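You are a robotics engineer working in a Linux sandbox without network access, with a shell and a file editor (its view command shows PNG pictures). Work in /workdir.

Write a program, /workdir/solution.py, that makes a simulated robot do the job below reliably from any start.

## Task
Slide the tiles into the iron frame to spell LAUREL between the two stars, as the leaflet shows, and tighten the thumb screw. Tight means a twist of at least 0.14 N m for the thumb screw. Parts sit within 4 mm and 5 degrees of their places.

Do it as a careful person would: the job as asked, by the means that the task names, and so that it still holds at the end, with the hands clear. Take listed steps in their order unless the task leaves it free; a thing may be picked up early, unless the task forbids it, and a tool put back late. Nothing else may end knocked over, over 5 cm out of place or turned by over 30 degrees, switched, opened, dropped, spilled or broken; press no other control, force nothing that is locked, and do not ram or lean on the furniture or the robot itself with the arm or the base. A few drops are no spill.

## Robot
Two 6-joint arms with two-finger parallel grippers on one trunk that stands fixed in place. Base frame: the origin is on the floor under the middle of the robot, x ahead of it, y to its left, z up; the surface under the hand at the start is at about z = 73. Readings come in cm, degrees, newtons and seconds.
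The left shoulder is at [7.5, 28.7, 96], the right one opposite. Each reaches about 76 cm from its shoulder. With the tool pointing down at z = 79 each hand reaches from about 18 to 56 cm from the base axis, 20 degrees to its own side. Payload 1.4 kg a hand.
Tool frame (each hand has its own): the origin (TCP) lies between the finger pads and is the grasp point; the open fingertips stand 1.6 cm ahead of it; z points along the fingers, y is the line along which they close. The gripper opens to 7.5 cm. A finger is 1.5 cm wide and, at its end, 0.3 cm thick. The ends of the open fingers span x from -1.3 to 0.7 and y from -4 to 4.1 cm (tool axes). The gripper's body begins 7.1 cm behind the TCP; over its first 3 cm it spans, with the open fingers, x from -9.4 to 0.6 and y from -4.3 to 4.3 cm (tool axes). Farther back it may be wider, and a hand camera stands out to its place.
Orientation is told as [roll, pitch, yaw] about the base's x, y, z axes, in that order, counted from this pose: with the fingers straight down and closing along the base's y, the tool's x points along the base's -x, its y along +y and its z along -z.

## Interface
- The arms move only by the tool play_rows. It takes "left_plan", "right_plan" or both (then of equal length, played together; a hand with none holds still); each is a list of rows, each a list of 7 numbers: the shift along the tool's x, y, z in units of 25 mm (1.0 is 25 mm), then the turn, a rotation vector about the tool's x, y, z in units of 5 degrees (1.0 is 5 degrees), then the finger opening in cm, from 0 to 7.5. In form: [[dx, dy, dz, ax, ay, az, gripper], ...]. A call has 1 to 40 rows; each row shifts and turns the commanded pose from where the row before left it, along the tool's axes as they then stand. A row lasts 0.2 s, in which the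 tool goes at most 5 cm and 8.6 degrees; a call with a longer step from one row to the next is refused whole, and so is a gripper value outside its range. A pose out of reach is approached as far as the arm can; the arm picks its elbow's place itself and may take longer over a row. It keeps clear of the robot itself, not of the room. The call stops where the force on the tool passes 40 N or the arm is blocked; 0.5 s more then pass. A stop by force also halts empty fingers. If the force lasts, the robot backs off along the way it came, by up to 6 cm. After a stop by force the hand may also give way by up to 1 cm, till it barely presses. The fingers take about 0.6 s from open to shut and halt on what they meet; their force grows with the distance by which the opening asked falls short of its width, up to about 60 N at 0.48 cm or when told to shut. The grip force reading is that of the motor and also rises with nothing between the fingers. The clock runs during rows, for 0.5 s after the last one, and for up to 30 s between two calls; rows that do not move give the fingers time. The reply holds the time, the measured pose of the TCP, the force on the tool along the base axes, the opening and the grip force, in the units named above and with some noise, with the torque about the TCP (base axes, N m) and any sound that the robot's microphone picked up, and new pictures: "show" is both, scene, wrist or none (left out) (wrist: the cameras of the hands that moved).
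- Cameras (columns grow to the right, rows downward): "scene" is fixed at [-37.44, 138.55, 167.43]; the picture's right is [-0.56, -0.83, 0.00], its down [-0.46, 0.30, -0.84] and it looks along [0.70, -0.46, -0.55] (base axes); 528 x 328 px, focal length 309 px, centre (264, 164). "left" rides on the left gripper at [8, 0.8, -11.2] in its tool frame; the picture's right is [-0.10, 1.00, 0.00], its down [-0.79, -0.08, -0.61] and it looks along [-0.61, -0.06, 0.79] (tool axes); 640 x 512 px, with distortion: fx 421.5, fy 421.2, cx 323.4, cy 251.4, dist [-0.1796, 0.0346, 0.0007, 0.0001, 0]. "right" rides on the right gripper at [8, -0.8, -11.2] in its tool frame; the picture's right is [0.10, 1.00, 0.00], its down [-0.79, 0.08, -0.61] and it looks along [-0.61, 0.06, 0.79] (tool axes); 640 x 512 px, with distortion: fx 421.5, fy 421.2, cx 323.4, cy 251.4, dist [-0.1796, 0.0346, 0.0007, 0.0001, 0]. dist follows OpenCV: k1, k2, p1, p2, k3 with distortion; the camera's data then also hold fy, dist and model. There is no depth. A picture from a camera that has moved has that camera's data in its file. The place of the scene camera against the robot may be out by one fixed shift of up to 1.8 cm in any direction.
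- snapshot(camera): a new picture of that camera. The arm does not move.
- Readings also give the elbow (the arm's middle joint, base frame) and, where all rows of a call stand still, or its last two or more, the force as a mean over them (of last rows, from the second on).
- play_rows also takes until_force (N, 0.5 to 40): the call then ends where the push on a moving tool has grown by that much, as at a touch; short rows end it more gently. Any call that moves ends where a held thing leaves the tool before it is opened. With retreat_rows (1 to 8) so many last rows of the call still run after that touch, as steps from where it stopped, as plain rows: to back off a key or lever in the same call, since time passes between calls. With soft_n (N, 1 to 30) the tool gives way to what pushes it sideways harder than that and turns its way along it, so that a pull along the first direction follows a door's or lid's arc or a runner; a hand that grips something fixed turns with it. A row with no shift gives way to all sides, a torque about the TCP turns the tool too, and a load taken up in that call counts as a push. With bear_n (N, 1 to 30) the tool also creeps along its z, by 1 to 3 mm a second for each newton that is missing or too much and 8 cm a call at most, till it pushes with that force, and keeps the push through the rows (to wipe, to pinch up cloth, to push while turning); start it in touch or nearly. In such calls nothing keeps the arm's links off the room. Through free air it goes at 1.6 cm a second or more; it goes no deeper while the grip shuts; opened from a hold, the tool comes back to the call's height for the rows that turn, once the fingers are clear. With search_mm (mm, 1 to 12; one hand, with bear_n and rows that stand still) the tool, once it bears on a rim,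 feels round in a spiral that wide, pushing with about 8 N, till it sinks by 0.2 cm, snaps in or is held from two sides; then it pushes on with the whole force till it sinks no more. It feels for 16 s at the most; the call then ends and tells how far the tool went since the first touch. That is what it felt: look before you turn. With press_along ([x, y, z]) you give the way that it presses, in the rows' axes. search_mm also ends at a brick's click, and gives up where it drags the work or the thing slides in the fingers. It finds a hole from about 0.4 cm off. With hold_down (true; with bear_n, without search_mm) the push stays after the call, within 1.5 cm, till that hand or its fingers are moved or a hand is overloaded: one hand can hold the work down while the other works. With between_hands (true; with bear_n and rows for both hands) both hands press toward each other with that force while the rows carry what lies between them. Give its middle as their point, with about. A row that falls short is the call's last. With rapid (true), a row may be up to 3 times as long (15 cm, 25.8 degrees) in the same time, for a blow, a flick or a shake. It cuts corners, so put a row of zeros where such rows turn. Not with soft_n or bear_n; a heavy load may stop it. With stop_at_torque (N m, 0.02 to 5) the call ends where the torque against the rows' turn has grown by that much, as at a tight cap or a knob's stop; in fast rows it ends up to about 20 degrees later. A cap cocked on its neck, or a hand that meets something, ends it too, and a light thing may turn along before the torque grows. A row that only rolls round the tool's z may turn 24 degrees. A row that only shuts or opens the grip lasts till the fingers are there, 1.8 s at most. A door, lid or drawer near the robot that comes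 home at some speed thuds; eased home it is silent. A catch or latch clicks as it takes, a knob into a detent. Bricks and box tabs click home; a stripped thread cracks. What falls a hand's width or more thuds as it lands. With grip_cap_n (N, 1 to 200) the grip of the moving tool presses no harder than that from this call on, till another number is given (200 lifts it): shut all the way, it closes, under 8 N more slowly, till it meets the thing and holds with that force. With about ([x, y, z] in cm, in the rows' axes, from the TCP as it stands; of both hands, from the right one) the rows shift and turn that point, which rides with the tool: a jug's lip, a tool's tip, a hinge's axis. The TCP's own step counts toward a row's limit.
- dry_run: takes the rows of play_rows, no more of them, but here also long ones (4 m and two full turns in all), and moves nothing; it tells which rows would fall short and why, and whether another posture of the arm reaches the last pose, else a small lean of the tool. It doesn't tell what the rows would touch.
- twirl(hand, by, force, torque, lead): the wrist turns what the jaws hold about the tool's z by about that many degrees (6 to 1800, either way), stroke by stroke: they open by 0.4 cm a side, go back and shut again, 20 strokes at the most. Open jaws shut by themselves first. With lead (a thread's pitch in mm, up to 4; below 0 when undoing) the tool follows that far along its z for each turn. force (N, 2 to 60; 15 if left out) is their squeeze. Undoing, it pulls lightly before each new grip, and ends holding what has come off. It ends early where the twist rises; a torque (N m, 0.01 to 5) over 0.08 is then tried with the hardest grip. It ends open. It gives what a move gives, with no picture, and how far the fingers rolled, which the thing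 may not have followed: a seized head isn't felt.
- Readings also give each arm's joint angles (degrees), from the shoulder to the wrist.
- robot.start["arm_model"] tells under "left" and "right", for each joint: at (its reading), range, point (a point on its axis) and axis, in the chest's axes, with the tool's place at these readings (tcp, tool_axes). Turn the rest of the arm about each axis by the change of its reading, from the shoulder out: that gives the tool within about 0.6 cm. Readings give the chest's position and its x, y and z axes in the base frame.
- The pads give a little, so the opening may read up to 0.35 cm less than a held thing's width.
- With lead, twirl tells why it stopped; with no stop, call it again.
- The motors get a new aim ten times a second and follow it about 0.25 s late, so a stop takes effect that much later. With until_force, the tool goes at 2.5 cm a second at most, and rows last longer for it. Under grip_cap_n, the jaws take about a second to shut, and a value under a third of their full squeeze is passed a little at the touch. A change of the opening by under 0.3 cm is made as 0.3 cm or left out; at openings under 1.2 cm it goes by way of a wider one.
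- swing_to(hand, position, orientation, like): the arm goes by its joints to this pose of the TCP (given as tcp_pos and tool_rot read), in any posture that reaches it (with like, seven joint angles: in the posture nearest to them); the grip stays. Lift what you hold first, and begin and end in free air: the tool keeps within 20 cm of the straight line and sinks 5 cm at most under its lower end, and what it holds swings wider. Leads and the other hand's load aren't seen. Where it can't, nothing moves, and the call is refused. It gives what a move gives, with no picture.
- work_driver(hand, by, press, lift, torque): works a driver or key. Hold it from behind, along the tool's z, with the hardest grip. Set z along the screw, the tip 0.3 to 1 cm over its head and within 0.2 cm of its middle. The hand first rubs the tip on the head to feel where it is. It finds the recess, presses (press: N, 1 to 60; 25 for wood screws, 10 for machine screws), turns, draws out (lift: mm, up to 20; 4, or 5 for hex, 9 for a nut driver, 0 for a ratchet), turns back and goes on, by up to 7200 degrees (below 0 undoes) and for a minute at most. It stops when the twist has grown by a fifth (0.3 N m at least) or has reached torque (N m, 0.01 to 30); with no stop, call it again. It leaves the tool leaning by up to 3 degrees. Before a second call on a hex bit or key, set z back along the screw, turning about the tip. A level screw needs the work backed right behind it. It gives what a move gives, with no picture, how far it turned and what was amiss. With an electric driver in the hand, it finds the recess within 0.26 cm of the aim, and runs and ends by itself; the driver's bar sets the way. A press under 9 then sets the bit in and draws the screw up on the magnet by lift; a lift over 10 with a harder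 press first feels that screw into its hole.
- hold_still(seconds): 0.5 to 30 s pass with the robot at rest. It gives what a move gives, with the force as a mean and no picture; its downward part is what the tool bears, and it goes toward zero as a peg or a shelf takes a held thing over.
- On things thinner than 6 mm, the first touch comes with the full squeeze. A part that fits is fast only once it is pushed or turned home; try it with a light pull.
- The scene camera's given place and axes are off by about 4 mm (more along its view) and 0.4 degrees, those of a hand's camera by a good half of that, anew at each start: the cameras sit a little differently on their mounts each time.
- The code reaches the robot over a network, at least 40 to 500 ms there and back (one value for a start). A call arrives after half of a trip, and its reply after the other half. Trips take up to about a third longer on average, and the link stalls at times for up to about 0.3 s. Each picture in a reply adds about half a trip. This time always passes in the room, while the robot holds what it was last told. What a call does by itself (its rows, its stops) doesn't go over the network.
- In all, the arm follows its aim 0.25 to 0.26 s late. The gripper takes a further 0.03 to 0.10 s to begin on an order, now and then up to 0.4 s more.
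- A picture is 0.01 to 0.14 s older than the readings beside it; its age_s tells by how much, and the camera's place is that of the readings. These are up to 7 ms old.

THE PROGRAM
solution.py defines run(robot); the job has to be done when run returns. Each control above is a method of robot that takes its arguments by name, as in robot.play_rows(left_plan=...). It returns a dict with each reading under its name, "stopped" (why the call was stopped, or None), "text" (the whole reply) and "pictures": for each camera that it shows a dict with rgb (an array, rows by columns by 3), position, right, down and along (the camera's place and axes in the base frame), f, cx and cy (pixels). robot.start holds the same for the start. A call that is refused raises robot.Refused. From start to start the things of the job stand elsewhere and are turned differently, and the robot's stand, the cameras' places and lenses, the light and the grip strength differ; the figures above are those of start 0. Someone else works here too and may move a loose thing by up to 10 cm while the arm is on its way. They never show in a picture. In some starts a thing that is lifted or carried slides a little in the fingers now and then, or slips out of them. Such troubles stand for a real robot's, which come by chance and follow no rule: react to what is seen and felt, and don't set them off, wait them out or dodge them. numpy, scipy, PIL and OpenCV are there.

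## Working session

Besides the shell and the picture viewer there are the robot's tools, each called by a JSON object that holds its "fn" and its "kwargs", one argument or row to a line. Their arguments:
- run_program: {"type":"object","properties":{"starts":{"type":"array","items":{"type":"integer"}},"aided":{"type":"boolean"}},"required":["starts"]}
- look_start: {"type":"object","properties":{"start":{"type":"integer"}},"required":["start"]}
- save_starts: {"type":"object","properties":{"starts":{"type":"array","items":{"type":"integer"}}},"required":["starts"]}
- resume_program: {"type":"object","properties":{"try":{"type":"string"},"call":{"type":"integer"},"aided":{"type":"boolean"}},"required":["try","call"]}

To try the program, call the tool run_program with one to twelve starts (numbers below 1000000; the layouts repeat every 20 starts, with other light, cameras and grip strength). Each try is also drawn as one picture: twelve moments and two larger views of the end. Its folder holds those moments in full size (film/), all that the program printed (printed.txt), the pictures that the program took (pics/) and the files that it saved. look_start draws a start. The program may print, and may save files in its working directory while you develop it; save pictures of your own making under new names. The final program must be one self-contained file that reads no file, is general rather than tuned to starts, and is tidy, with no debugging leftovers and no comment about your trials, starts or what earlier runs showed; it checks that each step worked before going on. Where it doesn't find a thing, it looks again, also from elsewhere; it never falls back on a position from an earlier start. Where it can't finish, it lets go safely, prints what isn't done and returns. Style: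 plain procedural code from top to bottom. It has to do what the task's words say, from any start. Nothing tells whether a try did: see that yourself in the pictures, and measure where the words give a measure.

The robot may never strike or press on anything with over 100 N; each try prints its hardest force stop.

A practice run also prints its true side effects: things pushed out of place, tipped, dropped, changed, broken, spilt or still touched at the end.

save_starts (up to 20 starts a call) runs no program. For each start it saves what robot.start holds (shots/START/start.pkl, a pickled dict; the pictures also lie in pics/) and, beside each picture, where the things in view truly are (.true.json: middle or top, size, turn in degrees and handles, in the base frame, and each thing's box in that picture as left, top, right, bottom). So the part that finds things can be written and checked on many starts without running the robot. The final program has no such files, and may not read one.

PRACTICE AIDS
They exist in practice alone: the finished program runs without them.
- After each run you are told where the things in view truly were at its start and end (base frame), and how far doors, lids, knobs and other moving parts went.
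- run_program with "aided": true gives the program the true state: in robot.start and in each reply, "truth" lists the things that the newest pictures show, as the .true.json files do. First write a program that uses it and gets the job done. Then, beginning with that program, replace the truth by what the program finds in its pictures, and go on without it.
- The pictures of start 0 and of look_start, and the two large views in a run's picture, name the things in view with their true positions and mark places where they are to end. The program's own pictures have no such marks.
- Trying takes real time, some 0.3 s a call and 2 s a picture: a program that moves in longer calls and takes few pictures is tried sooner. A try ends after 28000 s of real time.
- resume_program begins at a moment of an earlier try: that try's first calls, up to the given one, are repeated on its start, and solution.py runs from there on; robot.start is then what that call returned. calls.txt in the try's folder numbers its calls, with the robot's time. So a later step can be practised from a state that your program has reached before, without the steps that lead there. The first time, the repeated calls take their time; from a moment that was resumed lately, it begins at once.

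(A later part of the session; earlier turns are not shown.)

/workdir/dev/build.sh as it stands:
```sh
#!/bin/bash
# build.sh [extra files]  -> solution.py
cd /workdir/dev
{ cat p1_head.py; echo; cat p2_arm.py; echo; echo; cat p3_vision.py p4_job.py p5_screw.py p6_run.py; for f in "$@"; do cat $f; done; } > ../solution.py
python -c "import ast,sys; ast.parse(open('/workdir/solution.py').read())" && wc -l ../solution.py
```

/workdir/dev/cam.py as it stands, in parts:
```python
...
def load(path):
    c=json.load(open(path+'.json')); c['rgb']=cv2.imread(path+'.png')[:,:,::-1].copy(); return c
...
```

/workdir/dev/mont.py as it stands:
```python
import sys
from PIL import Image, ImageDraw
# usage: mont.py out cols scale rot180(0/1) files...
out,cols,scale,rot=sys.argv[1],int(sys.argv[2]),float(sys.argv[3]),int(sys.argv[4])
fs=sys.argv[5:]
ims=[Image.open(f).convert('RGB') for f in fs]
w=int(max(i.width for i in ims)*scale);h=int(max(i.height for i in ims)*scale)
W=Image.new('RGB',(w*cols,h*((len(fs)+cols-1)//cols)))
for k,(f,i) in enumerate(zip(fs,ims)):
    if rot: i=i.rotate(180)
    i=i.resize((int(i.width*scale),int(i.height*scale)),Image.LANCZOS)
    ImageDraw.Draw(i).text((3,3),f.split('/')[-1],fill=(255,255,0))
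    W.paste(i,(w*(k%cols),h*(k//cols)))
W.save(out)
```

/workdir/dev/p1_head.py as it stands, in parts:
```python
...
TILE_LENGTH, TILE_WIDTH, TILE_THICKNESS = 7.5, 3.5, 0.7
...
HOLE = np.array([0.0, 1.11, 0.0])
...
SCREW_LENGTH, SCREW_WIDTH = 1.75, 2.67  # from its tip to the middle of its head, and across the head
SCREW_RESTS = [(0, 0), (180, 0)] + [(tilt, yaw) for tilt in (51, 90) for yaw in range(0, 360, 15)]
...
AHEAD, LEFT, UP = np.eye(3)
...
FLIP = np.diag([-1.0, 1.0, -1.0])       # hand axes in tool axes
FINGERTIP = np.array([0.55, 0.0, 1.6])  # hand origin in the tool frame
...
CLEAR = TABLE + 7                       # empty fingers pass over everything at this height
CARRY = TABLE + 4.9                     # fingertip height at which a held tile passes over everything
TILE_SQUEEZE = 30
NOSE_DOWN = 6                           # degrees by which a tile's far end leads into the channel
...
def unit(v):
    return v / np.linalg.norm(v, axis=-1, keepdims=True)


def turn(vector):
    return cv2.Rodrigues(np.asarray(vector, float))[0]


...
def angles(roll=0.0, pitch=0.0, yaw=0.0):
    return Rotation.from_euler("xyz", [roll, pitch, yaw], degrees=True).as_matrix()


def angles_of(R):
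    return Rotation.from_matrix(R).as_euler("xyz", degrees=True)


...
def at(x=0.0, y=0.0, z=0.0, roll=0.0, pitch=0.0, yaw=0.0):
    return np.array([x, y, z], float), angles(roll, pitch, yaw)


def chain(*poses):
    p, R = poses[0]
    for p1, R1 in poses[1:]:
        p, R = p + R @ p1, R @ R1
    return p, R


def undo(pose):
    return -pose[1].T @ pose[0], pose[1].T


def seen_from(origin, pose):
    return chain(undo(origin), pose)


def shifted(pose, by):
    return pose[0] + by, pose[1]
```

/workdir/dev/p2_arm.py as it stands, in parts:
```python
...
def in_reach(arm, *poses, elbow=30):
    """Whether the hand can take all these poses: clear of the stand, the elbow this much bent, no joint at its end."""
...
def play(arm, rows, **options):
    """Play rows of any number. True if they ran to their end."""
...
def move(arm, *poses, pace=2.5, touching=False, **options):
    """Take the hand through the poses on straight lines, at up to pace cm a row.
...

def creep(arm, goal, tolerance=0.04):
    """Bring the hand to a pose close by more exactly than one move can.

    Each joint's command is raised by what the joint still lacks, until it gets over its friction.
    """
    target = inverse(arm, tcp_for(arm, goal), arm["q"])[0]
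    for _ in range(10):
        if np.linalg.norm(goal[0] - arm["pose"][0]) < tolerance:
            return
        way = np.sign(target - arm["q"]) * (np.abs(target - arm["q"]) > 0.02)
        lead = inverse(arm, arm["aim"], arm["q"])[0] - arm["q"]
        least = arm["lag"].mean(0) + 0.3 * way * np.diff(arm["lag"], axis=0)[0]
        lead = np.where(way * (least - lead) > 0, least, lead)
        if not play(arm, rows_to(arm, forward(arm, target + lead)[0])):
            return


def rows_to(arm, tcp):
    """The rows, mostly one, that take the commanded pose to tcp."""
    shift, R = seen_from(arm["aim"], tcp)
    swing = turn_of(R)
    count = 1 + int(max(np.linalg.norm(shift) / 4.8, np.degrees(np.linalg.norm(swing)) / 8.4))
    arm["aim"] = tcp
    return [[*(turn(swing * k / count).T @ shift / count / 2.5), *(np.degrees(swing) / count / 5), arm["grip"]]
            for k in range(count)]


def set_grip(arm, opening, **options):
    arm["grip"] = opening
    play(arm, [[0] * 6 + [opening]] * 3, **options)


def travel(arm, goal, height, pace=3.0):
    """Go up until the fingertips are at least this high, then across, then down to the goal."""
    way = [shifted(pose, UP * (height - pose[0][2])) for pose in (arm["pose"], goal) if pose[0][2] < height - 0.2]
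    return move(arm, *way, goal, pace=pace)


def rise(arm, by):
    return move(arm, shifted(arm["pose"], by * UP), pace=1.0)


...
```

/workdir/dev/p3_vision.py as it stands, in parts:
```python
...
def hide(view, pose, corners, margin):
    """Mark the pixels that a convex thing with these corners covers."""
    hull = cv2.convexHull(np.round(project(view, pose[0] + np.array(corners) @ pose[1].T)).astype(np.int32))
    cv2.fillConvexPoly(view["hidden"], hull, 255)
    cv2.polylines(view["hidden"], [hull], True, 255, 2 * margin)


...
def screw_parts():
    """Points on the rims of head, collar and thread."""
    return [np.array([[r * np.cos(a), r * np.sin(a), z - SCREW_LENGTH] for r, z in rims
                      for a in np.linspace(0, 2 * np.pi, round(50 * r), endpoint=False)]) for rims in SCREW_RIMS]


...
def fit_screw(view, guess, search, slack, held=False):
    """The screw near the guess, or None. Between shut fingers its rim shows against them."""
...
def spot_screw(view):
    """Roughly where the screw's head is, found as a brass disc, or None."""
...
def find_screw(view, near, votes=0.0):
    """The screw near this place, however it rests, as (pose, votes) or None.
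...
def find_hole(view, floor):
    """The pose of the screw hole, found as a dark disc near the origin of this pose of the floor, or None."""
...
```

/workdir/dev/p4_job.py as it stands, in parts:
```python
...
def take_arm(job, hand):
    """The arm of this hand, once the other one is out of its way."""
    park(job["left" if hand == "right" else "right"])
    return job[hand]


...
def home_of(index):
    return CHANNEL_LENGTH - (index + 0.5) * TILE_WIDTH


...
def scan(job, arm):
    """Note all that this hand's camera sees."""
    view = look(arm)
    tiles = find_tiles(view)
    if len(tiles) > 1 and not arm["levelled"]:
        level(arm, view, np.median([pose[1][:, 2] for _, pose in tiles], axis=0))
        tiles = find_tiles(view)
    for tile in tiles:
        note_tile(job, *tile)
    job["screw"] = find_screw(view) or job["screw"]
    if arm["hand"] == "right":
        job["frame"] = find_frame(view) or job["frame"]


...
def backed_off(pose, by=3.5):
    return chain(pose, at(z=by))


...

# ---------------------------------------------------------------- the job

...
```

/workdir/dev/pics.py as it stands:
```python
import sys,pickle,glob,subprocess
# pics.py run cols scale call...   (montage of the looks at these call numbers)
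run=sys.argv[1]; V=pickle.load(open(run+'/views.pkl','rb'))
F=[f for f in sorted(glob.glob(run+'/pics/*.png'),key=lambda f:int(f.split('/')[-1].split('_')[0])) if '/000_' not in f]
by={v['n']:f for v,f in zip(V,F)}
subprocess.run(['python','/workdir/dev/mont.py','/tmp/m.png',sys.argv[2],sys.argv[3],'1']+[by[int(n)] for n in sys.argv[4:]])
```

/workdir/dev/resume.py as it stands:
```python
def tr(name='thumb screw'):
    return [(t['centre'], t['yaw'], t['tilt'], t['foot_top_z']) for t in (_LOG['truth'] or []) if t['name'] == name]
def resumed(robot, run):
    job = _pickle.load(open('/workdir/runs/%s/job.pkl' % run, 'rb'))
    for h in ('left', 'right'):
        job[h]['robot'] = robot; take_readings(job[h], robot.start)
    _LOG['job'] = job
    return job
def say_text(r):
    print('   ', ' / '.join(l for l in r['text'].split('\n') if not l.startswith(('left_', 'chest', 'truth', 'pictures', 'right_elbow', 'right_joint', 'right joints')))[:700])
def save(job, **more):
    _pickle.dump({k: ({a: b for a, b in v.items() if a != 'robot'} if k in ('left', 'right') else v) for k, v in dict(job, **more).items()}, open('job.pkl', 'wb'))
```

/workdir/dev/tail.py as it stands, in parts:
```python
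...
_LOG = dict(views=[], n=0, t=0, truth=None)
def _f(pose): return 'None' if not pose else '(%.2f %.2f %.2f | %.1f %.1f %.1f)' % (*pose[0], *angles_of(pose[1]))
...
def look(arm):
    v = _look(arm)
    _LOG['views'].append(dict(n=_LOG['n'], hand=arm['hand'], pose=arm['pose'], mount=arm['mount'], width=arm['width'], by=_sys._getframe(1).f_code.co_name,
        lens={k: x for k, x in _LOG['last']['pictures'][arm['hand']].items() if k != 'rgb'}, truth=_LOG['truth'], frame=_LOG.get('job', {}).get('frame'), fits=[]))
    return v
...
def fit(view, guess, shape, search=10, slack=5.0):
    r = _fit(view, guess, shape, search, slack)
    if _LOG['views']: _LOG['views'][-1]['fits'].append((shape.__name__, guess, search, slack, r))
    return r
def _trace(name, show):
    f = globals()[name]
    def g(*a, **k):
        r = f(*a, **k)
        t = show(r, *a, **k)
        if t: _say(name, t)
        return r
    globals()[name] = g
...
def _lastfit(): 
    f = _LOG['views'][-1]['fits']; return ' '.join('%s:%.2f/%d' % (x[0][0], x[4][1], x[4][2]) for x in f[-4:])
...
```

View /tmp/m.png

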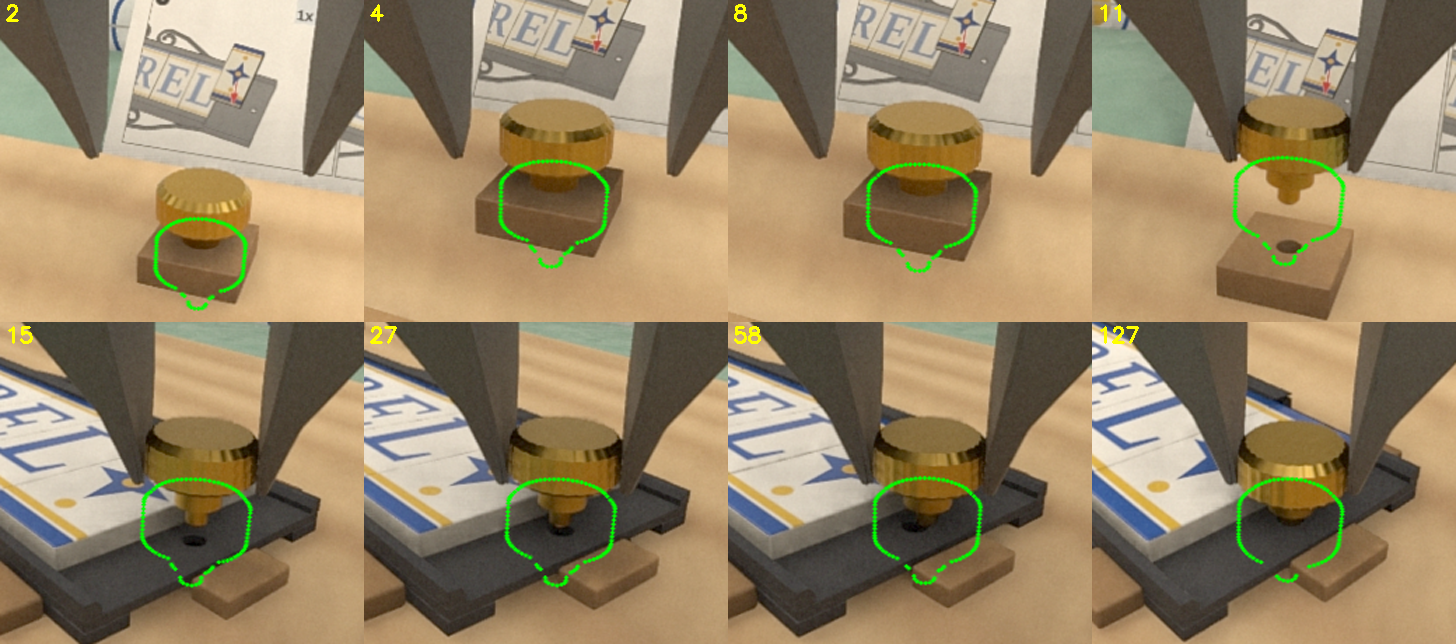

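```bash
cd /workdir/dev && python - <<'E'
import re
s=open('p4_job.py').read()
i=s.index('# ---------------------------------------------------------------- the job')
open('p6_run.py','w').write('\n\n'+s[i:])
s=s[:i].rstrip('\n')+'\n'
s=s.replace('''    job["screw"] = find_screw(view) or job["screw"]
''','''    place = spot_screw(view)
    if place is not None and find_screw(view, place):
        job["screw"] = at(*place)
''')
open('p4_job.py','w').write(s)
a=open('p2_arm.py').read()
i=a.index('def creep'); j=a.index('def rows_to')
a=a[:i]+'''def nudge(arm, by, count=1):
    """Shift the commanded pose. This is exact as long as the joints keep the way that they last went."""
    return play(arm, [row for _ in range(count) for row in rows_to(arm, shifted(arm["aim"], by / count))])


def spin(arm, point, by, step=6, **options):
    """Turn the hand clockwise about the vertical through this point."""
    count, down = int(np.ceil(abs(by) / step)), FLIP @ arm["pose"][1].T @ -UP
    about = FINGERTIP + FLIP @ arm["pose"][1].T @ (point - arm["pose"][0])
    arm["aim"] = chain(arm["aim"], (about, turn(down * np.radians(by))), at(*-about))
    return play(arm, [[0, 0, 0, *(down * by / count / 5), arm["grip"]]] * count, about=about.tolist(), **options)


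'''+a[j:]
open('p2_arm.py','w').write(a)
E
cat > p5_screw.py <<'E'


# ---------------------------------------------------------------- the thumb screw

def bearing(arm, place):
    """The direction from the shoulder to this place, in degrees."""
    x, y, _ = place - arm["chest"] - arm["model"]["point"][0]
    return np.degrees(np.arctan2(y, x))


def hand_on(screw, lean):
    """The hand's pose on the screw's head, closing along the screw's y and leaning this much against its axis."""
    return chain(screw, at(pitch=-lean), at(-0.5, 0, -0.4))


def study_screw(job, arm):
    """The screw's pose from close pictures taken from two sides, or None."""
    screw, votes = job["screw"], 0.0
    arm["grip"] = SCREW_WIDTH + 2.4
    for aside in (50, 0):
        pose = backed_off(hand_on(at(*screw[0], yaw=bearing(arm, screw[0]) + aside), 35), 4.5)
        if in_reach(arm, pose):
            travel(arm, pose, CLEAR)
            found = find_screw(look(arm), screw[0], votes)
            if found is None:
                return None
            screw, votes = found
    return screw


def pick_screw(arm, screw, lean):
    """Take the screw by its head and lift it. Gives its pose in the hand, or None."""
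    for height in (3.5, 0, 0, 0):
        move(arm, backed_off(hand_on(screw, lean), height), pace=1.0, touching=True)
        seen = fit_screw(look(arm), screw, 24, 2.0)
        if seen is None:
            return None
        screw = seen[0], screw[1]
        if np.abs(arm["pose"][0] - hand_on(screw, lean)[0]).max() < 0.25:
            break
    held = seen_from(arm["pose"], screw)
    set_grip(arm, 0, grip_cap_n=SCREW_SQUEEZE)
    if abs(arm["width"] - SCREW_WIDTH) > 0.3 or not rise(arm, 3):
        return None
    screw = fit_screw(look(arm), chain(arm["pose"], held), 16, 8.0, held=True)
    return screw and seen_from(arm["pose"], screw)


def measure_site(arm, site):
    """Bring the poses of held screw, last star and hole up to date. Gives the tip's place from the hole, or None."""
    view = look(arm)
    screw = fit_screw(view, chain(arm["pose"], site["held"]), 16, 8.0, held=True)
    if screw is None:
        return None
    site["held"] = seen_from(arm["pose"], screw)
    for part in screw_parts():
        hide(view, screw, part, 1)
    star, share, count = fit(view, site["star"], tile_shape, 24, 1.0)
    if share > 0.7 and count > 45:
        site["star"] = at(*star[0], yaw=angles_of(star[1])[2])
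    tip = chain(screw, at(z=-SCREW_LENGTH))
    if seen_from(chain(site["star"], site["hole"]), tip)[0][2] > 0.45:
        hole = find_hole(view, chain(site["star"], site["hole"]))
        site["hole"] = seen_from(site["star"], hole) if hole else site["hole"]
    return seen_from(hole_of(arm, site), tip)[0]


def hole_of(arm, site):
    """The hole's pose, with x away from the shoulder."""
    place = chain(site["star"], site["hole"])[0]
    return at(*place, yaw=bearing(arm, place))


def over_hole(arm, site, x, y, z):
    """The hand's pose with the screw upright and its tip at this place from the hole."""
    return chain(hole_of(arm, site), at(x, y, z + SCREW_LENGTH), undo(site["held"]))
E
sed -i 's/^TILE_SQUEEZE = 30/TILE_SQUEEZE, SCREW_SQUEEZE = 30, 50/' p1_head.py
cat > /tmp/common.py <<'E'
_trace('measure_site', lambda r, arm, site: 'tip %s held %s hole %s hand %s Fz %s %s %s' % (r, _f(site['held']), site['hole'][0], seen_from(hole_of(arm, site), arm['pose'])[0] if 0 else angles(yaw=-bearing(arm, hole_of(arm, site)[0])) @ (arm['pose'][0] - [46.9, -8, 75]), arm['reply']['right_wrist_force'][2], _lastfit(), tr()))
_trace('find_screw', lambda r, view, near, votes=0.0: '%s %s %s %s' % (_f(r and r[0]), r and ' '.join('%s:%.2f' % (SCREW_RESTS[i], r[1][i]) for i in np.argsort(-r[1])[:4]), _lastfit(), tr()))
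_trace('fit_screw', lambda r, view, guess, search, slack, held=False: _LOG['views'][-1]['by'] not in ('measure_site', 'scan', 'study_screw') and '%s %s hand-in-screw %s w %.2f %s %s' % (_LOG['views'][-1]['by'], _f(r), _f(r and seen_from(r, _LOG['job']['right']['pose'])), _LOG['job']['right']['width'], _lastfit(), tr()))
def which(robot):
    y = [t['centre'][1] for t in robot.start['truth'] if t['name'] == 'iron frame']
    return {6: 0, 11: 1, 1: 12}[min((6, 11, 1), key=lambda c: abs(c - y[0]))]
E
cat > /tmp/x.py <<'E'
def experiment(robot):
    job = resumed(robot, '014_start0')
    arm = take_arm(job, "right")
    job['screw'] = at(65, -19.5, 76)
    screw = study_screw(job, arm)
    screw = at(*screw[0], yaw=bearing(arm, screw[0]))
    held = pick_screw(arm, screw, 36)
    site = dict(held=held, star=chain(job['frame'], at(0, home_of(7), TILE_THICKNESS)), hole=at(0, HOLE[1] - home_of(7), -TILE_THICKNESS))
    travel(arm, over_hole(arm, site, 0, -1, 1.8), CARRY + 1, pace=2)
    measure_site(arm, site)
    save(job, site=site)
    move(arm, over_hole(arm, site, 0, -1, 1.3), over_hole(arm, site, 0, -0.4, 0.8), pace=0.5)
    measure_site(arm, site)
    R = hole_of(arm, site)[1]
    for by, n in ((0.1 * R[:, 1], 6), (-0.1 * R[:, 1], 10), (0.1 * R[:, 1], 6), (0.1 * R[:, 0], 6), (-0.1 * R[:, 0], 8), (-0.1 * UP, 10)):
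        print('NUDGE', by)
        for _ in range(n):
            nudge(arm, by); measure_site(arm, site)
E
./build.sh tail.py resume.py /tmp/common.py /tmp/x.py; python - <<'E'
import pickle,numpy as np
s=pickle.load(open('/workdir/shots/0/start.pkl','rb'))
print(s['arm_model']['right'])
E
```

```text
1237 ../solution.py
{'at': [-31.58, 5.58, 0.0, 103.16, 71.03, 90.5, -31.47], 'range': [[-148.0, 173.0], [-88.0, 118.0], [0.0, 0.0], [2.0, 175.0], [-88.0, 88.0], [2.0, 178.0], [-118.0, 118.0]], 'point': [[6.0, -30.0, -4.09], [7.71, -31.05, 0.0], [7.71, -31.05, 0.0], [9.89, -32.39, 26.27], [31.3, -45.55, 24.08], [34.69, -47.64, 16.7], [31.32, -45.6, 13.15]], 'axis': [[0.0, 0.0, 1.0], [0.5238, 0.8519, 0.0], [0.0, 0.0, 0.0], [0.5238, 0.8519, 0.0], [0.5238, 0.8519, 0.0], [-0.8519, 0.5238, -0.0038], [-0.0013, -0.0094, -1.0]], 'slides': [False, False, False, False, False, False, False], 'tcp': [26.9, -45.72, 0.06], 'tool_axes': [[-1.0, 0.0021, 0.0013], [0.0021, 1.0, -0.0094], [-0.0013, -0.0094, -1.0]]}
```

{"fn": "resume_program", "kwargs": {
  "try": "014_start0",
  "call": 271,
  "aided": true
}}

```text
start 0: the program ran to its end; ended at 537 s after 112 calls; force stops 0; side effects: none; picture: runs/028_start0/film.png
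truly, at the start (base frame, cm): star tile middle [56.1, 27.5, 75.6], turned -88.0 degrees; letter l tile middle [45.4, -15.5, 75.6], turned -93.0 degrees; letter a tile middle [56.1, -22.5, 75.6], turned -89.0 degrees; letter u tile middle [45.4, 34.5, 75.6], turned 88.0 degrees; letter r tile middle [56.1, -15.5, 75.6], turned -92.0 degrees; letter e tile middle [45.4, -22.5, 75.6], turned -87.0 degrees; letter l tile middle [56.1, 34.5, 75.6], turned 91.0 degrees; star tile middle [45.4, 27.5, 75.6], turned -91.0 degrees; iron frame middle [46.9, 6.0, 75.3], turned -90.0 degrees; tile work board middle [55.4, 6.0, 74.2], turned -90.0 degrees
truly, at the end (base frame, cm): star tile middle [46.9, 18.9, 75.5], turned -90.0 degrees; letter l tile middle [47.0, 15.4, 75.5], turned -90.0 degrees; letter a tile middle [46.9, 11.9, 75.5], turned -90.0 degrees; letter u tile middle [47.0, 8.4, 75.5], turned -90.0 degrees; letter r tile middle [47.0, 4.9, 75.5], turned -90.0 degrees; letter e tile middle [47.0, 1.4, 75.5], turned -90.0 degrees; letter l tile middle [47.0, -2.1, 75.5], turned -90.0 degrees; star tile middle [47.0, -5.6, 75.5], turned -90.0 degrees; thumb screw middle [51.4, -10.7, 76.1], turned 132.0 degrees; iron frame middle [46.9, 6.0, 75.3], turned -90.0 degrees; tile work board middle [55.4, 6.0, 74.2], turned -90.0 degrees; house sign leaflet middle [83.4, -31.6, 86.3], turned -89.0 degrees
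.1])]
[88 526s] measure_site tip None held (0.59 0.03 0.21 | -0.7 36.5 -0.2) hole [ 0.   -2.49 -0.7 ] hand [-0.44 -0.21  1.8 ] Fz -0.6 s:0.12/11 [([51.4, -10.7, 76.1], 132.0, 151, [74.1, 78.1])]
[90 527s] measure_site tip None held (0.59 0.03 0.21 | -0.7 36.5 -0.2) hole [ 0.   -2.49 -0.7 ] hand [-0.78 -0.18  1.56] Fz -0.5 s:0.13/12 [([51.4, -10.7, 76.1], 132.0, 151, [74.1, 78.1])]
[92 528s] measure_site tip None held (0.59 0.03 0.21 | -0.7 36.5 -0.2) hole [ 0.   -2.49 -0.7 ] hand [-0.86 -0.17  1.48] Fz -1.2 s:0.20/18 [([51.4, -10.7, 76.1], 132.0, 151, [74.1, 78.1])]
NUDGE [-0.  -0.  -0.1]
[94 529s] measure_site tip None held (0.59 0.03 0.21 | -0.7 36.5 -0.2) hole [ 0.   -2.49 -0.7 ] hand [-0.85 -0.14  1.48] Fz -1.3 s:0.20/18 [([51.4, -10.7, 76.1], 132.0, 151, [74.1, 78.1])]
[96 530s] measure_site tip None held (0.59 0.03 0.21 | -0.7 36.5 -0.2) hole [ 0.   -2.49 -0.7 ] hand [-0.8  -0.14  1.49] Fz 0.3 s:0.20/18 [([51.4, -10.7, 76.1], 132.0, 151, [74.1, 78.1])]
[98 530s] measure_site tip None held (0.59 0.03 0.21 | -0.7 36.5 -0.2) hole [ 0.   -2.49 -0.7 ] hand [-0.83 -0.16  1.45] Fz -0.2 s:0.15/14 [([51.4, -10.7, 76.1], 132.0, 151, [74.1, 78.1])]
[100 531s] measure_site tip None held (0.59 0.03 0.21 | -0.7 36.5 -0.2) hole [ 0.   -2.49 -0.7 ] hand [-0.77 -0.19  1.46] Fz 0.9 s:0.12/11 [([51.4, -10.7, 76.1], 132.0, 151, [74.1, 78.1])]
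[102 532s] measure_site tip None held (0.59 0.03 0.21 | -0.7 36.5 -0.2) hole [ 0.   -2.49 -0.7 ] hand [-0.74 -0.13  1.47] Fz 0.8 s:0.13/12 [([51.4, -10.7, 76.1], 132.0, 151, [74.1, 78.1])]
[104 533s] measure_site tip None held (0.59 0.03 0.21 | -0.7 36.5 -0.2) hole [ 0.   -2.49 -0.7 ] hand [-0.75 -0.12  1.47] Fz 1.3 s:0.16/15 [([51.4, -10.7, 76.1], 132.0, 151, [74.1, 78.1])]
[106 534s] measure_site tip None held (0.59 0.03 0.21 | -0.7 36.5 -0.2) hole [ 0.   -2.49 -0.7 ] hand [-0.72 -0.12  1.46] Fz 1.5 s:0.16/14 [([51.4, -10.7, 76.1], 132.0, 151, [74.1, 78.1])]
[108 535s] measure_site tip None held (0.59 0.03 0.21 | -0.7 36.5 -0.2) hole [ 0.   -2.49 -0.7 ] hand [-0.67 -0.13  1.48] Fz 0.9 s:0.18/17 [([51.4, -10.7, 76.1], 132.0, 151, [74.1, 78.1])]
[110 536s] measure_site tip None held (0.59 0.03 0.21 | -0.7 36.5 -0.2) hole [ 0.   -2.49 -0.7 ] hand [-0.65 -0.12  1.44] Fz 1.2 s:0.15/14 [([51.4, -10.7, 76.1], 132.0, 151, [74.1, 78.1])]
[112 537s] measure_site tip None held (0.59 0.03 0.21 | -0.7 36.5 -0.2) hole [ 0.   -2.49 -0.7 ] hand [-0.66 -0.14  1.3 ] Fz 1.0 s:0.19/18 [([51.4, -10.7, 76.1], 132.0, 151, [74.1, 78.1])]
[112 537s] END
```

```bash
cd /workdir/runs && cut -c1-260 028_start0/printed.txt | head -64
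```

```text
[2 470s] find_screw (64.44 -19.27 76.58 | -3.7 0.4 -0.0) (0, 0):4.27 (51, 210):4.09 (51, 270):4.08 (90, 90):4.07 s:0.82/75 [([64.4, -19.0, 76.1], -90.0, 0, [74.9, 77.3])]
[4 475s] find_screw (64.84 -18.93 76.77 | -1.6 -7.6 0.1) (0, 0):8.88 (51, 210):8.58 (51, 225):8.53 (90, 30):8.52 s:0.55/45 [([64.4, -19.0, 76.1], -90.0, 0, [74.9, 77.3])]
[6 477s] fit_screw pick_screw (64.41 -18.93 76.98 | -1.6 0.2 10.7) hand-in-screw (-1.40 -0.15 2.53 | 1.8 -37.2 -1.1) w 5.10 s:0.60/52 [([64.4, -19.0, 76.1], -90.0, 0, [74.9, 77.3])]
[8 479s] fit_screw pick_screw (64.50 -18.84 76.83 | -0.9 1.7 10.7) hand-in-screw (-0.12 -0.08 0.02 | 1.1 -38.1 -0.5) w 5.10 s:0.75/70 [([64.4, -19.0, 76.1], -90.0, 0, [74.9, 77.3])]
[10 480s] fit_screw pick_screw (64.52 -18.81 76.82 | -0.6 2.0 10.7) hand-in-screw (0.03 -0.08 -0.06 | 0.7 -38.5 -0.2) w 5.10 s:0.70/65 [([64.4, -19.0, 76.1], -90.0, 0, [74.9, 77.3])]
[12 481s] fit_screw pick_screw (64.42 -18.88 76.80 | 0.3 1.8 10.7) hand-in-screw (-0.17 -0.03 -0.51 | -0.4 -37.7 0.4) w 5.10 s:0.71/67 [([64.4, -19.0, 76.1], -90.0, 0, [74.9, 77.3])]
[15 485s] fit_screw pick_screw (64.33 -18.90 79.23 | -0.8 1.5 10.7) hand-in-screw (-0.34 -0.02 -0.52 | 0.8 -36.5 -0.3) w 2.65 s:0.91/85 [([64.1, -19.0, 78.4], -90.0, 1, [77.1, 79.6])]
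[16 488s] REPLY play_rows stopped in row 12 (right hand): the held thing left the tool; the commanded pose is now the measured one 
[18 489s] measure_site tip None held (0.59 0.03 0.21 | -0.7 36.5 -0.2) hole [ 0.   -2.49 -0.7 ] hand [ 1.73 -4.47  3.82] Fz -0.4 s:0.11/11 [([51.4, -10.7, 76.1], 132.0, 151, [74.1, 78.1])]
[20 494s] measure_site tip None held (0.59 0.03 0.21 | -0.7 36.5 -0.2) hole [ 0.   -2.49 -0.7 ] hand [-0.27 -0.44  2.39] Fz 0.6 s:0.11/10 [([51.4, -10.7, 76.1], 132.0, 151, [74.1, 78.1])]
NUDGE [-0.05  0.09  0.  ]
[22 495s] measure_site tip None held (0.59 0.03 0.21 | -0.7 36.5 -0.2) hole [ 0.   -2.49 -0.7 ] hand [-0.32 -0.32  2.37] Fz 0.6 s:0.09/8 [([51.4, -10.7, 76.1], 132.0, 151, [74.1, 78.1])]
[24 496s] measure_site tip None held (0.59 0.03 0.21 | -0.7 36.5 -0.2) hole [ 0.   -2.49 -0.7 ] hand [-0.32 -0.16  2.36] Fz 0.7 s:0.11/10 [([51.4, -10.7, 76.1], 132.0, 151, [74.1, 78.1])]
[26 496s] measure_site tip None held (0.59 0.03 0.21 | -0.7 36.5 -0.2) hole [ 0.   -2.49 -0.7 ] hand [-0.33 -0.03  2.33] Fz 0.1 s:0.13/12 [([51.4, -10.7, 76.1], 132.0, 151, [74.1, 78.1])]
[28 497s] measure_site tip None held (0.59 0.03 0.21 | -0.7 36.5 -0.2) hole [ 0.   -2.49 -0.7 ] hand [-0.34  0.02  2.32] Fz 0.8 s:0.14/13 [([51.4, -10.7, 76.1], 132.0, 151, [74.1, 78.1])]
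[30 498s] measure_site tip None held (0.59 0.03 0.21 | -0.7 36.5 -0.2) hole [ 0.   -2.49 -0.7 ] hand [-0.33  0.15  2.31] Fz -0.2 s:0.16/14 [([51.4, -10.7, 76.1], 132.0, 151, [74.1, 78.1])]
[32 499s] measure_site tip None held (0.59 0.03 0.21 | -0.7 36.5 -0.2) hole [ 0.   -2.49 -0.7 ] hand [-0.33  0.16  2.31] Fz 0.6 s:0.15/14 [([51.4, -10.7, 76.1], 132.0, 151, [74.1, 78.1])]
NUDGE [ 0.05 -0.09 -0.  ]
[34 500s] measure_site tip None held (0.59 0.03 0.21 | -0.7 36.5 -0.2) hole [ 0.   -2.49 -0.7 ] hand [-0.34  0.11  2.29] Fz 1.3 s:0.15/14 [([51.4, -10.7, 76.1], 132.0, 151, [74.1, 78.1])]
[36 501s] measure_site tip None held (0.59 0.03 0.21 | -0.7 36.5 -0.2) hole [ 0.   -2.49 -0.7 ] hand [-0.34  0.1   2.29] Fz 0.8 s:0.17/16 [([51.4, -10.7, 76.1], 132.0, 151, [74.1, 78.1])]
[38 502s] measure_site tip None held (0.59 0.03 0.21 | -0.7 36.5 -0.2) hole [ 0.   -2.49 -0.7 ] hand [-0.35  0.01  2.31] Fz 0.7 s:0.15/14 [([51.4, -10.7, 76.1], 132.0, 151, [74.1, 78.1])]
[40 503s] measure_site tip None held (0.59 0.03 0.21 | -0.7 36.5 -0.2) hole [ 0.   -2.49 -0.7 ] hand [-0.36  0.02  2.31] Fz 0.4 s:0.16/15 [([51.4, -10.7, 76.1], 132.0, 151, [74.1, 78.1])]
[42 504s] measure_site tip None held (0.59 0.03 0.21 | -0.7 36.5 -0.2) hole [ 0.   -2.49 -0.7 ] hand [-0.35 -0.08  2.26] Fz 0.5 s:0.17/17 [([51.4, -10.7, 76.1], 132.0, 151, [74.1, 78.1])]
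[44 505s] measure_site tip None held (0.59 0.03 0.21 | -0.7 36.5 -0.2) hole [ 0.   -2.49 -0.7 ] hand [-0.36 -0.15  2.24] Fz 0.3 s:0.14/13 [([51.4, -10.7, 76.1], 132.0, 151, [74.1, 78.1])]
[46 506s] measure_site tip None held (0.59 0.03 0.21 | -0.7 36.5 -0.2) hole [ 0.   -2.49 -0.7 ] hand [-0.38 -0.22  2.26] Fz 0.6 s:0.13/12 [([51.4, -10.7, 76.1], 132.0, 151, [74.1, 78.1])]
[48 507s] measure_site tip None held (0.59 0.03 0.21 | -0.7 36.5 -0.2) hole [ 0.   -2.49 -0.7 ] hand [-0.38 -0.27  2.25] Fz 0.7 s:0.16/15 [([51.4, -10.7, 76.1], 132.0, 151, [74.1, 78.1])]
[50 508s] measure_site tip None held (0.59 0.03 0.21 | -0.7 36.5 -0.2) hole [ 0.   -2.49 -0.7 ] hand [-0.38 -0.43  2.24] Fz 0.7 s:0.09/8 [([51.4, -10.7, 76.1], 132.0, 151, [74.1, 78.1])]
[52 509s] measure_site tip None held (0.59 0.03 0.21 | -0.7 36.5 -0.2) hole [ 0.   -2.49 -0.7 ] hand [-0.36 -0.59  2.26] Fz 0.1 s:0.10/10 [([51.4, -10.7, 76.1], 132.0, 151, [74.1, 78.1])]
NUDGE [-0.05  0.09  0.  ]
[54 510s] measure_site tip None held (0.59 0.03 0.21 | -0.7 36.5 -0.2) hole [ 0.   -2.49 -0.7 ] hand [-0.36 -0.56  2.26] Fz 1.1 s:0.17/17 [([51.4, -10.7, 76.1], 132.0, 151, [74.1, 78.1])]
[56 511s] measure_site tip None held (0.59 0.03 0.21 | -0.7 36.5 -0.2) hole [ 0.   -2.49 -0.7 ] hand [-0.37 -0.51  2.24] Fz 0.2 s:0.16/16 [([51.4, -10.7, 76.1], 132.0, 151, [74.1, 78.1])]
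[58 512s] measure_site tip None held (0.59 0.03 0.21 | -0.7 36.5 -0.2) hole [ 0.   -2.49 -0.7 ] hand [-0.36 -0.48  2.24] Fz 0.1 s:0.08/7 [([51.4, -10.7, 76.1], 132.0, 151, [74.1, 78.1])]
[60 513s] measure_site tip None held (0.59 0.03 0.21 | -0.7 36.5 -0.2) hole [ 0.   -2.49 -0.7 ] hand [-0.38 -0.39  2.22] Fz 0.7 s:0.08/7 [([51.4, -10.7, 76.1], 132.0, 151, [74.1, 78.1])]
[62 514s] measure_site tip None held (0.59 0.03 0.21 | -0.7 36.5 -0.2) hole [ 0.   -2.49 -0.7 ] hand [-0.39 -0.35  2.22] Fz 0.6 s:0.10/10 [([51.4, -10.7, 76.1], 132.0, 151, [74.1, 78.1])]
[64 515s] measure_site tip None held (0.59 0.03 0.21 | -0.7 36.5 -0.2) hole [ 0.   -2.49 -0.7 ] hand [-0.37 -0.22  2.19] Fz 0.5 s:0.18/18 [([51.4, -10.7, 76.1], 132.0, 151, [74.1, 78.1])]
NUDGE [0.09 0.05 0.  ]
[66 516s] measure_site tip None held (0.59 0.03 0.21 | -0.7 36.5 -0.2) hole [ 0.   -2.49 -0.7 ] hand [-0.38 -0.18  2.18] Fz -0.4 s:0.12/12 [([51.4, -10.7, 76.1], 132.0, 151, [74.1, 78.1])]
[68 516s] measure_site tip None held (0.59 0.03 0.21 | -0.7 36.5 -0.2) hole [ 0.   -2.49 -0.7 ] hand [-0.43 -0.18  2.09] Fz 0.4 s:0.12/11 [([51.4, -10.7, 76.1], 132.0, 151, [74.1, 78.1])]
[70 517s] measure_site tip None held (0.59 0.03 0.21 | -0.7 36.5 -0.2) hole [ 0.   -2.49 -0.7 ] hand [-0.42 -0.17  2.09] Fz 1.5 s:0.11/10 [([51.4, -10.7, 76.1], 132.0, 151, [74.1, 78.1])]
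[72 518s] measure_site tip None held (0.59 0.03 0.21 | -0.7 36.5 -0.2) hole [ 0.   -2.49 -0.7 ] hand [-0.19 -0.16  2.13] Fz 0.6 s:0.12/12 [([51.4, -10.7, 76.1], 132.0, 151, [74.1, 78.1])]
[74 519s] measure_site tip None held (0.59 0.03 0.21 | -0.7 36.5 -0.2) hole [ 0.   -2.49 -0.7 ] hand [-0.11 -0.17  2.18] Fz -0.2 s:0.12/11 [([51.4, -10.7, 76.1], 132.0, 151, [74.1, 78.1])]
[76 520s] measure_site tip None held (0.59 0.03 0.21 | -0.7 36.5 -0.2) hole [ 0.   -2.49 -0.7 ] hand [-0.01 -0.17  2.09] Fz 0.4 s:0.12/11 [([51.4, -10.7, 76.1], 132.0, 151, [74.1, 78.1])]
NUDGE [-0.09 -0.05 -0.  ]
[78 521s] measure_site tip None held (0.59 0.03 0.21 | -0.7 36.5 -0.2) hole [ 0.   -2.49 -0.7 ] hand [-0.01 -0.17  2.09] Fz 0.5 s:0.04/4 [([51.4, -10.7, 76.1], 132.0, 151, [74.1, 78.1])]
[80 522s] measure_site tip None held (0.59 0.03 0.21 | -0.7 36.5 -0.2) hole [ 0.   -2.49 -0.7 ] hand [ 0.   -0.16  2.11] Fz 0.0 s:0.09/9 [([51.4, -10.7, 76.1], 132.0, 151, [74.1, 78.1])]
[82 523s] measure_site tip None held (0.59 0.03 0.21 | -0.7 36.5 -0.2) hole [ 0.   -2.49 -0.7 ] hand [-0.01 -0.15  2.11] Fz -0.2 s:0.15/15 [([51.4, -10.7, 76.1], 132.0, 151, [74.1, 78.1])]
[84 524s] measure_site tip None held (0.59 0.03 0.21 | -0.7 36.5 -0.2) hole [ 0.   -2.49 -0.7 ] hand [-0.06 -0.16  2.06] Fz -0.8 s:0.13/12 [([51.4, -10.7, 76.1], 132.0, 151, [74.1, 78.1])]
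[86 525s] measure_site tip None held (0.59 0.03 0.21 | -0.7 36.5 -0.2) hole [ 0.   -2.49 -0.7 ] hand [-0.24 -0.16  1.93] Fz -0.4 s:0.15/14 [([51.4, -10.7, 76.1], 132.0, 151, [74.1, 78.1])]
[88 526s] measure_site tip None held (0.59 0.03 0.21 | -0.7 36.5 -0.2) hole [ 0.   -2.49 -0.7 ] hand [-0.44 -0.21  1.8 ] Fz -0.6 s:0.12/11 [([51.4, -10.7, 76.1], 132.0, 151, [74.1, 78.1])]
[90 527s] measure_site tip None held (0.59 0.03 0.21 | -0.7 36.5 -0.2) hole [ 0.   -2.49 -0.7 ] hand [-0.78 -0.18  1.56] Fz -0.5 s:0.13/12 [([51.4, -10.7, 76.1], 132.0, 151, [74.1, 78.1])]
[92 528s] measure_site tip None held (0.59 0.03 0.21 | -0.7 36.5 -0.2) hole [ 0.   -2.49 -0.7 ] hand [-0.86 -0.17  1.48] Fz -1.2 s:0.20/18 [([51.4, -10.7, 76.1], 132.0, 151, [74.1, 78.1])]
NUDGE [-0.  -0.  -0.1]
[94 529s] measure_site tip None held (0.59 0.03 0.21 | -0.7 36.5 -0.2) hole [ 0.   -2.49 -0.7 ] hand [-0.85 -0.14  1.48] Fz -1.3 s:0.20/18 [([51.4, -10.7, 76.1], 132.0, 151, [74.1, 78.1])]
[96 530s] measure_site tip None held (0.59 0.03 0.21 | -0.7 36.5 -0.2) hole [ 0.   -2.49 -0.7 ] hand [-0.8  -0.14  1.49] Fz 0.3 s:0.20/18 [([51.4, -10.7, 76.1], 132.0, 151, [74.1, 78.1])]
[98 530s] measure_site tip None held (0.59 0.03 0.21 | -0.7 36.5 -0.2) hole [ 0.   -2.49 -0.7 ] hand [-0.83 -0.16  1.45] Fz -0.2 s:0.15/14 [([51.4, -10.7, 76.1], 132.0, 151, [74.1, 78.1])]
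[100 531s] measure_site tip None held (0.59 0.03 0.21 | -0.7 36.5 -0.2) hole [ 0.   -2.49 -0.7 ] hand [-0.77 -0.19  1.46] Fz 0.9 s:0.12/11 [([51.4, -10.7, 76.1], 132.0, 151, [74.1, 78.1])]
[102 532s] measure_site tip None held (0.59 0.03 0.21 | -0.7 36.5 -0.2) hole [ 0.   -2.49 -0.7 ] hand [-0.74 -0.13  1.47] Fz 0.8 s:0.13/12 [([51.4, -10.7, 76.1], 132.0, 151, [74.1, 78.1])]
[104 533s] measure_site tip None held (0.59 0.03 0.21 | -0.7 36.5 -0.2) hole [ 0.   -2.49 -0.7 ] hand [-0.75 -0.12  1.47] Fz 1.3 s:0.16/15 [([51.4, -10.7, 76.1], 132.0, 151, [74.1, 78.1])]
[106 534s] measure_site tip None held (0.59 0.03 0.21 | -0.7 36.5 -0.2) hole [ 0.   -2.49 -0.7 ] hand [-0.72 -0.12  1.46] Fz 1.5 s:0.16/14 [([51.4, -10.7, 76.1], 132.0, 151, [74.1, 78.1])]
[108 535s] measure_site tip None held (0.59 0.03 0.21 | -0.7 36.5 -0.2) hole [ 0.   -2.49 -0.7 ] hand [-0.67 -0.13  1.48] Fz 0.9 s:0.18/17 [([51.4, -10.7, 76.1], 132.0, 151, [74.1, 78.1])]
[110 536s] measure_site tip None held (0.59 0.03 0.21 | -0.7 36.5 -0.2) hole [ 0.   -2.49 -0.7 ] hand [-0.65 -0.12  1.44] Fz 1.2 s:0.15/14 [([51.4, -10.7, 76.1], 132.0, 151, [74.1, 78.1])]
[112 537s] measure_site tip None held (0.59 0.03 0.21 | -0.7 36.5 -0.2) hole [ 0.   -2.49 -0.7 ] hand [-0.66 -0.14  1.3 ] Fz 1.0 s:0.19/18 [([51.4, -10.7, 76.1], 132.0, 151, [74.1, 78.1])]
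[112 537s] END
```

```bash
cd /workdir/runs && python /workdir/dev/pics.py 028_start0 3 0.75 2 4 12 15 18 20; grep -c "left the tool" */printed.txt; cat 028_start0/calls.txt | sed -n '268,292p'
```

```text
002_start0/printed.txt:0
003_start0/printed.txt:0
004_start0/printed.txt:0
004_start1/printed.txt:0
004_start12/printed.txt:0
005_start0/printed.txt:0
006_start0/printed.txt:0
007_start0/printed.txt:0
007_start1/printed.txt:0
008_start0/printed.txt:0
009_start0/printed.txt:0
010_start0/printed.txt:0
011_start1/printed.txt:0
012_start0/printed.txt:0
012_start1/printed.txt:1
013_start0/printed.txt:0
014_start0/printed.txt:0
014_start1/printed.txt:1
014_start12/printed.txt:0
015_start0/printed.txt:1
016_start12/printed.txt:0
017_start12/printed.txt:0
018_start12/printed.txt:0
019_start12/printed.txt:0
020_start12/printed.txt:0
021_start12/printed.txt:0
022_start12/printed.txt:0
023_start12/printed.txt:0
024_start12/printed.txt:0
025_start12/printed.txt:0
026_start12/printed.txt:0
027_start12/printed.txt:0
028_start0/printed.txt:1
268 462.5 s play_rows
269 462.6 s snapshot
270 463.9 s play_rows
271 465.9 s play_rows
272 470.5 s play_rows
273 470.5 s snapshot
274 475.2 s play_rows
275 475.3 s snapshot
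276 476.9 s play_rows
277 477.0 s snapshot
278 479.1 s play_rows
279 479.1 s snapshot
280 480.2 s play_rows
281 480.3 s snapshot
282 481.3 s play_rows
283 481.4 s snapshot
284 483.5 s play_rows
285 485.3 s play_rows
286 485.3 s snapshot
287 488.5 s play_rows
288 489.3 s swing_to
289 489.4 s snapshot
290 493.7 s play_rows
291 493.8 s snapshot
292 494.6 s play_rows
```

View /tmp/m.png

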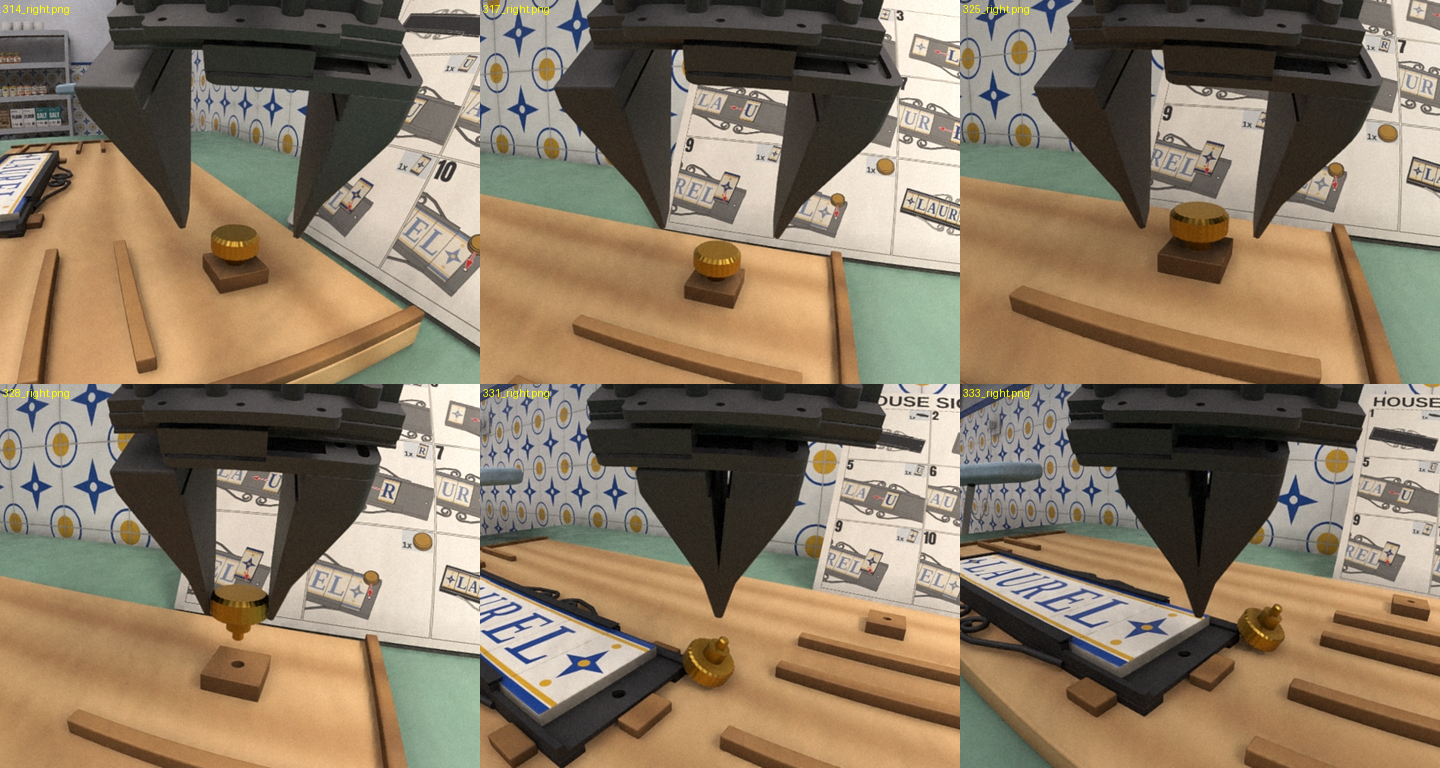

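```bash
cd /workdir/dev && python - <<'E'
a=open('p2_arm.py').read()
i=a.index('def nudge'); j=a.index('def spin')
a=a[:i]+'''def nudge(arm, out=0.0, aside=0.0, up=0.0, count=1):
    """Shift the commanded pose away from the shoulder, round it to the left and up.

    Such a step is exact as long as each joint goes on the way that it last went.
    """
    shoulder = arm["chest"] + arm["model"]["point"][0]
    reach = (arm["pose"][0] - shoulder) * [1, 1, 0]
    step = chain(at(*shoulder + (out * unit(reach) + up * UP) / count,
                    yaw=np.degrees(aside / count / np.linalg.norm(reach))), at(*-shoulder))
    return play(arm, [row for _ in range(count) for row in rows_to(arm, chain(step, arm["aim"]))])


'''+a[j:]
open('p2_arm.py','w').write(a)
E
cat > /tmp/x.py <<'E'
def experiment(robot):
    st = which(robot)
    job = resumed(robot, '014_start%d' % st)
    arm = take_arm(job, "right")
    job['screw'] = at(65, {0: 6, 1: 11, 12: 1}[st] - 25.5, 76)
    screw = study_screw(job, arm)
    screw = at(*screw[0], yaw=bearing(arm, screw[0]))
    held = pick_screw(arm, screw, 36)
    site = dict(held=held, star=chain(job['frame'], at(0, home_of(7), TILE_THICKNESS)), hole=at(0, HOLE[1] - home_of(7), -TILE_THICKNESS))
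    if not travel(arm, over_hole(arm, site, 0, -1.2, 1.6), CARRY, pace=2): return
    measure_site(arm, site)
    save(job, site=site)
    for k in range(2):
        move(arm, over_hole(arm, site, 0, -1.2, 1.6), over_hole(arm, site, 0, -0.4, 1.6), over_hole(arm, site, 0, -0.4, 0.7), pace=0.6)
        measure_site(arm, site)
        print('ASIDE')
        for _ in range(7):
            nudge(arm, aside=0.1); measure_site(arm, site)
        print('DOWN')
        for _ in range(8):
            nudge(arm, up=-0.15); measure_site(arm, site)
        print('OUT')
        for _ in range(4):
            nudge(arm, out=0.15); measure_site(arm, site)
        rise(arm, 1.5)
E
./build.sh tail.py resume.py /tmp/common.py /tmp/x.py
```

```text
1251 ../solution.py
```

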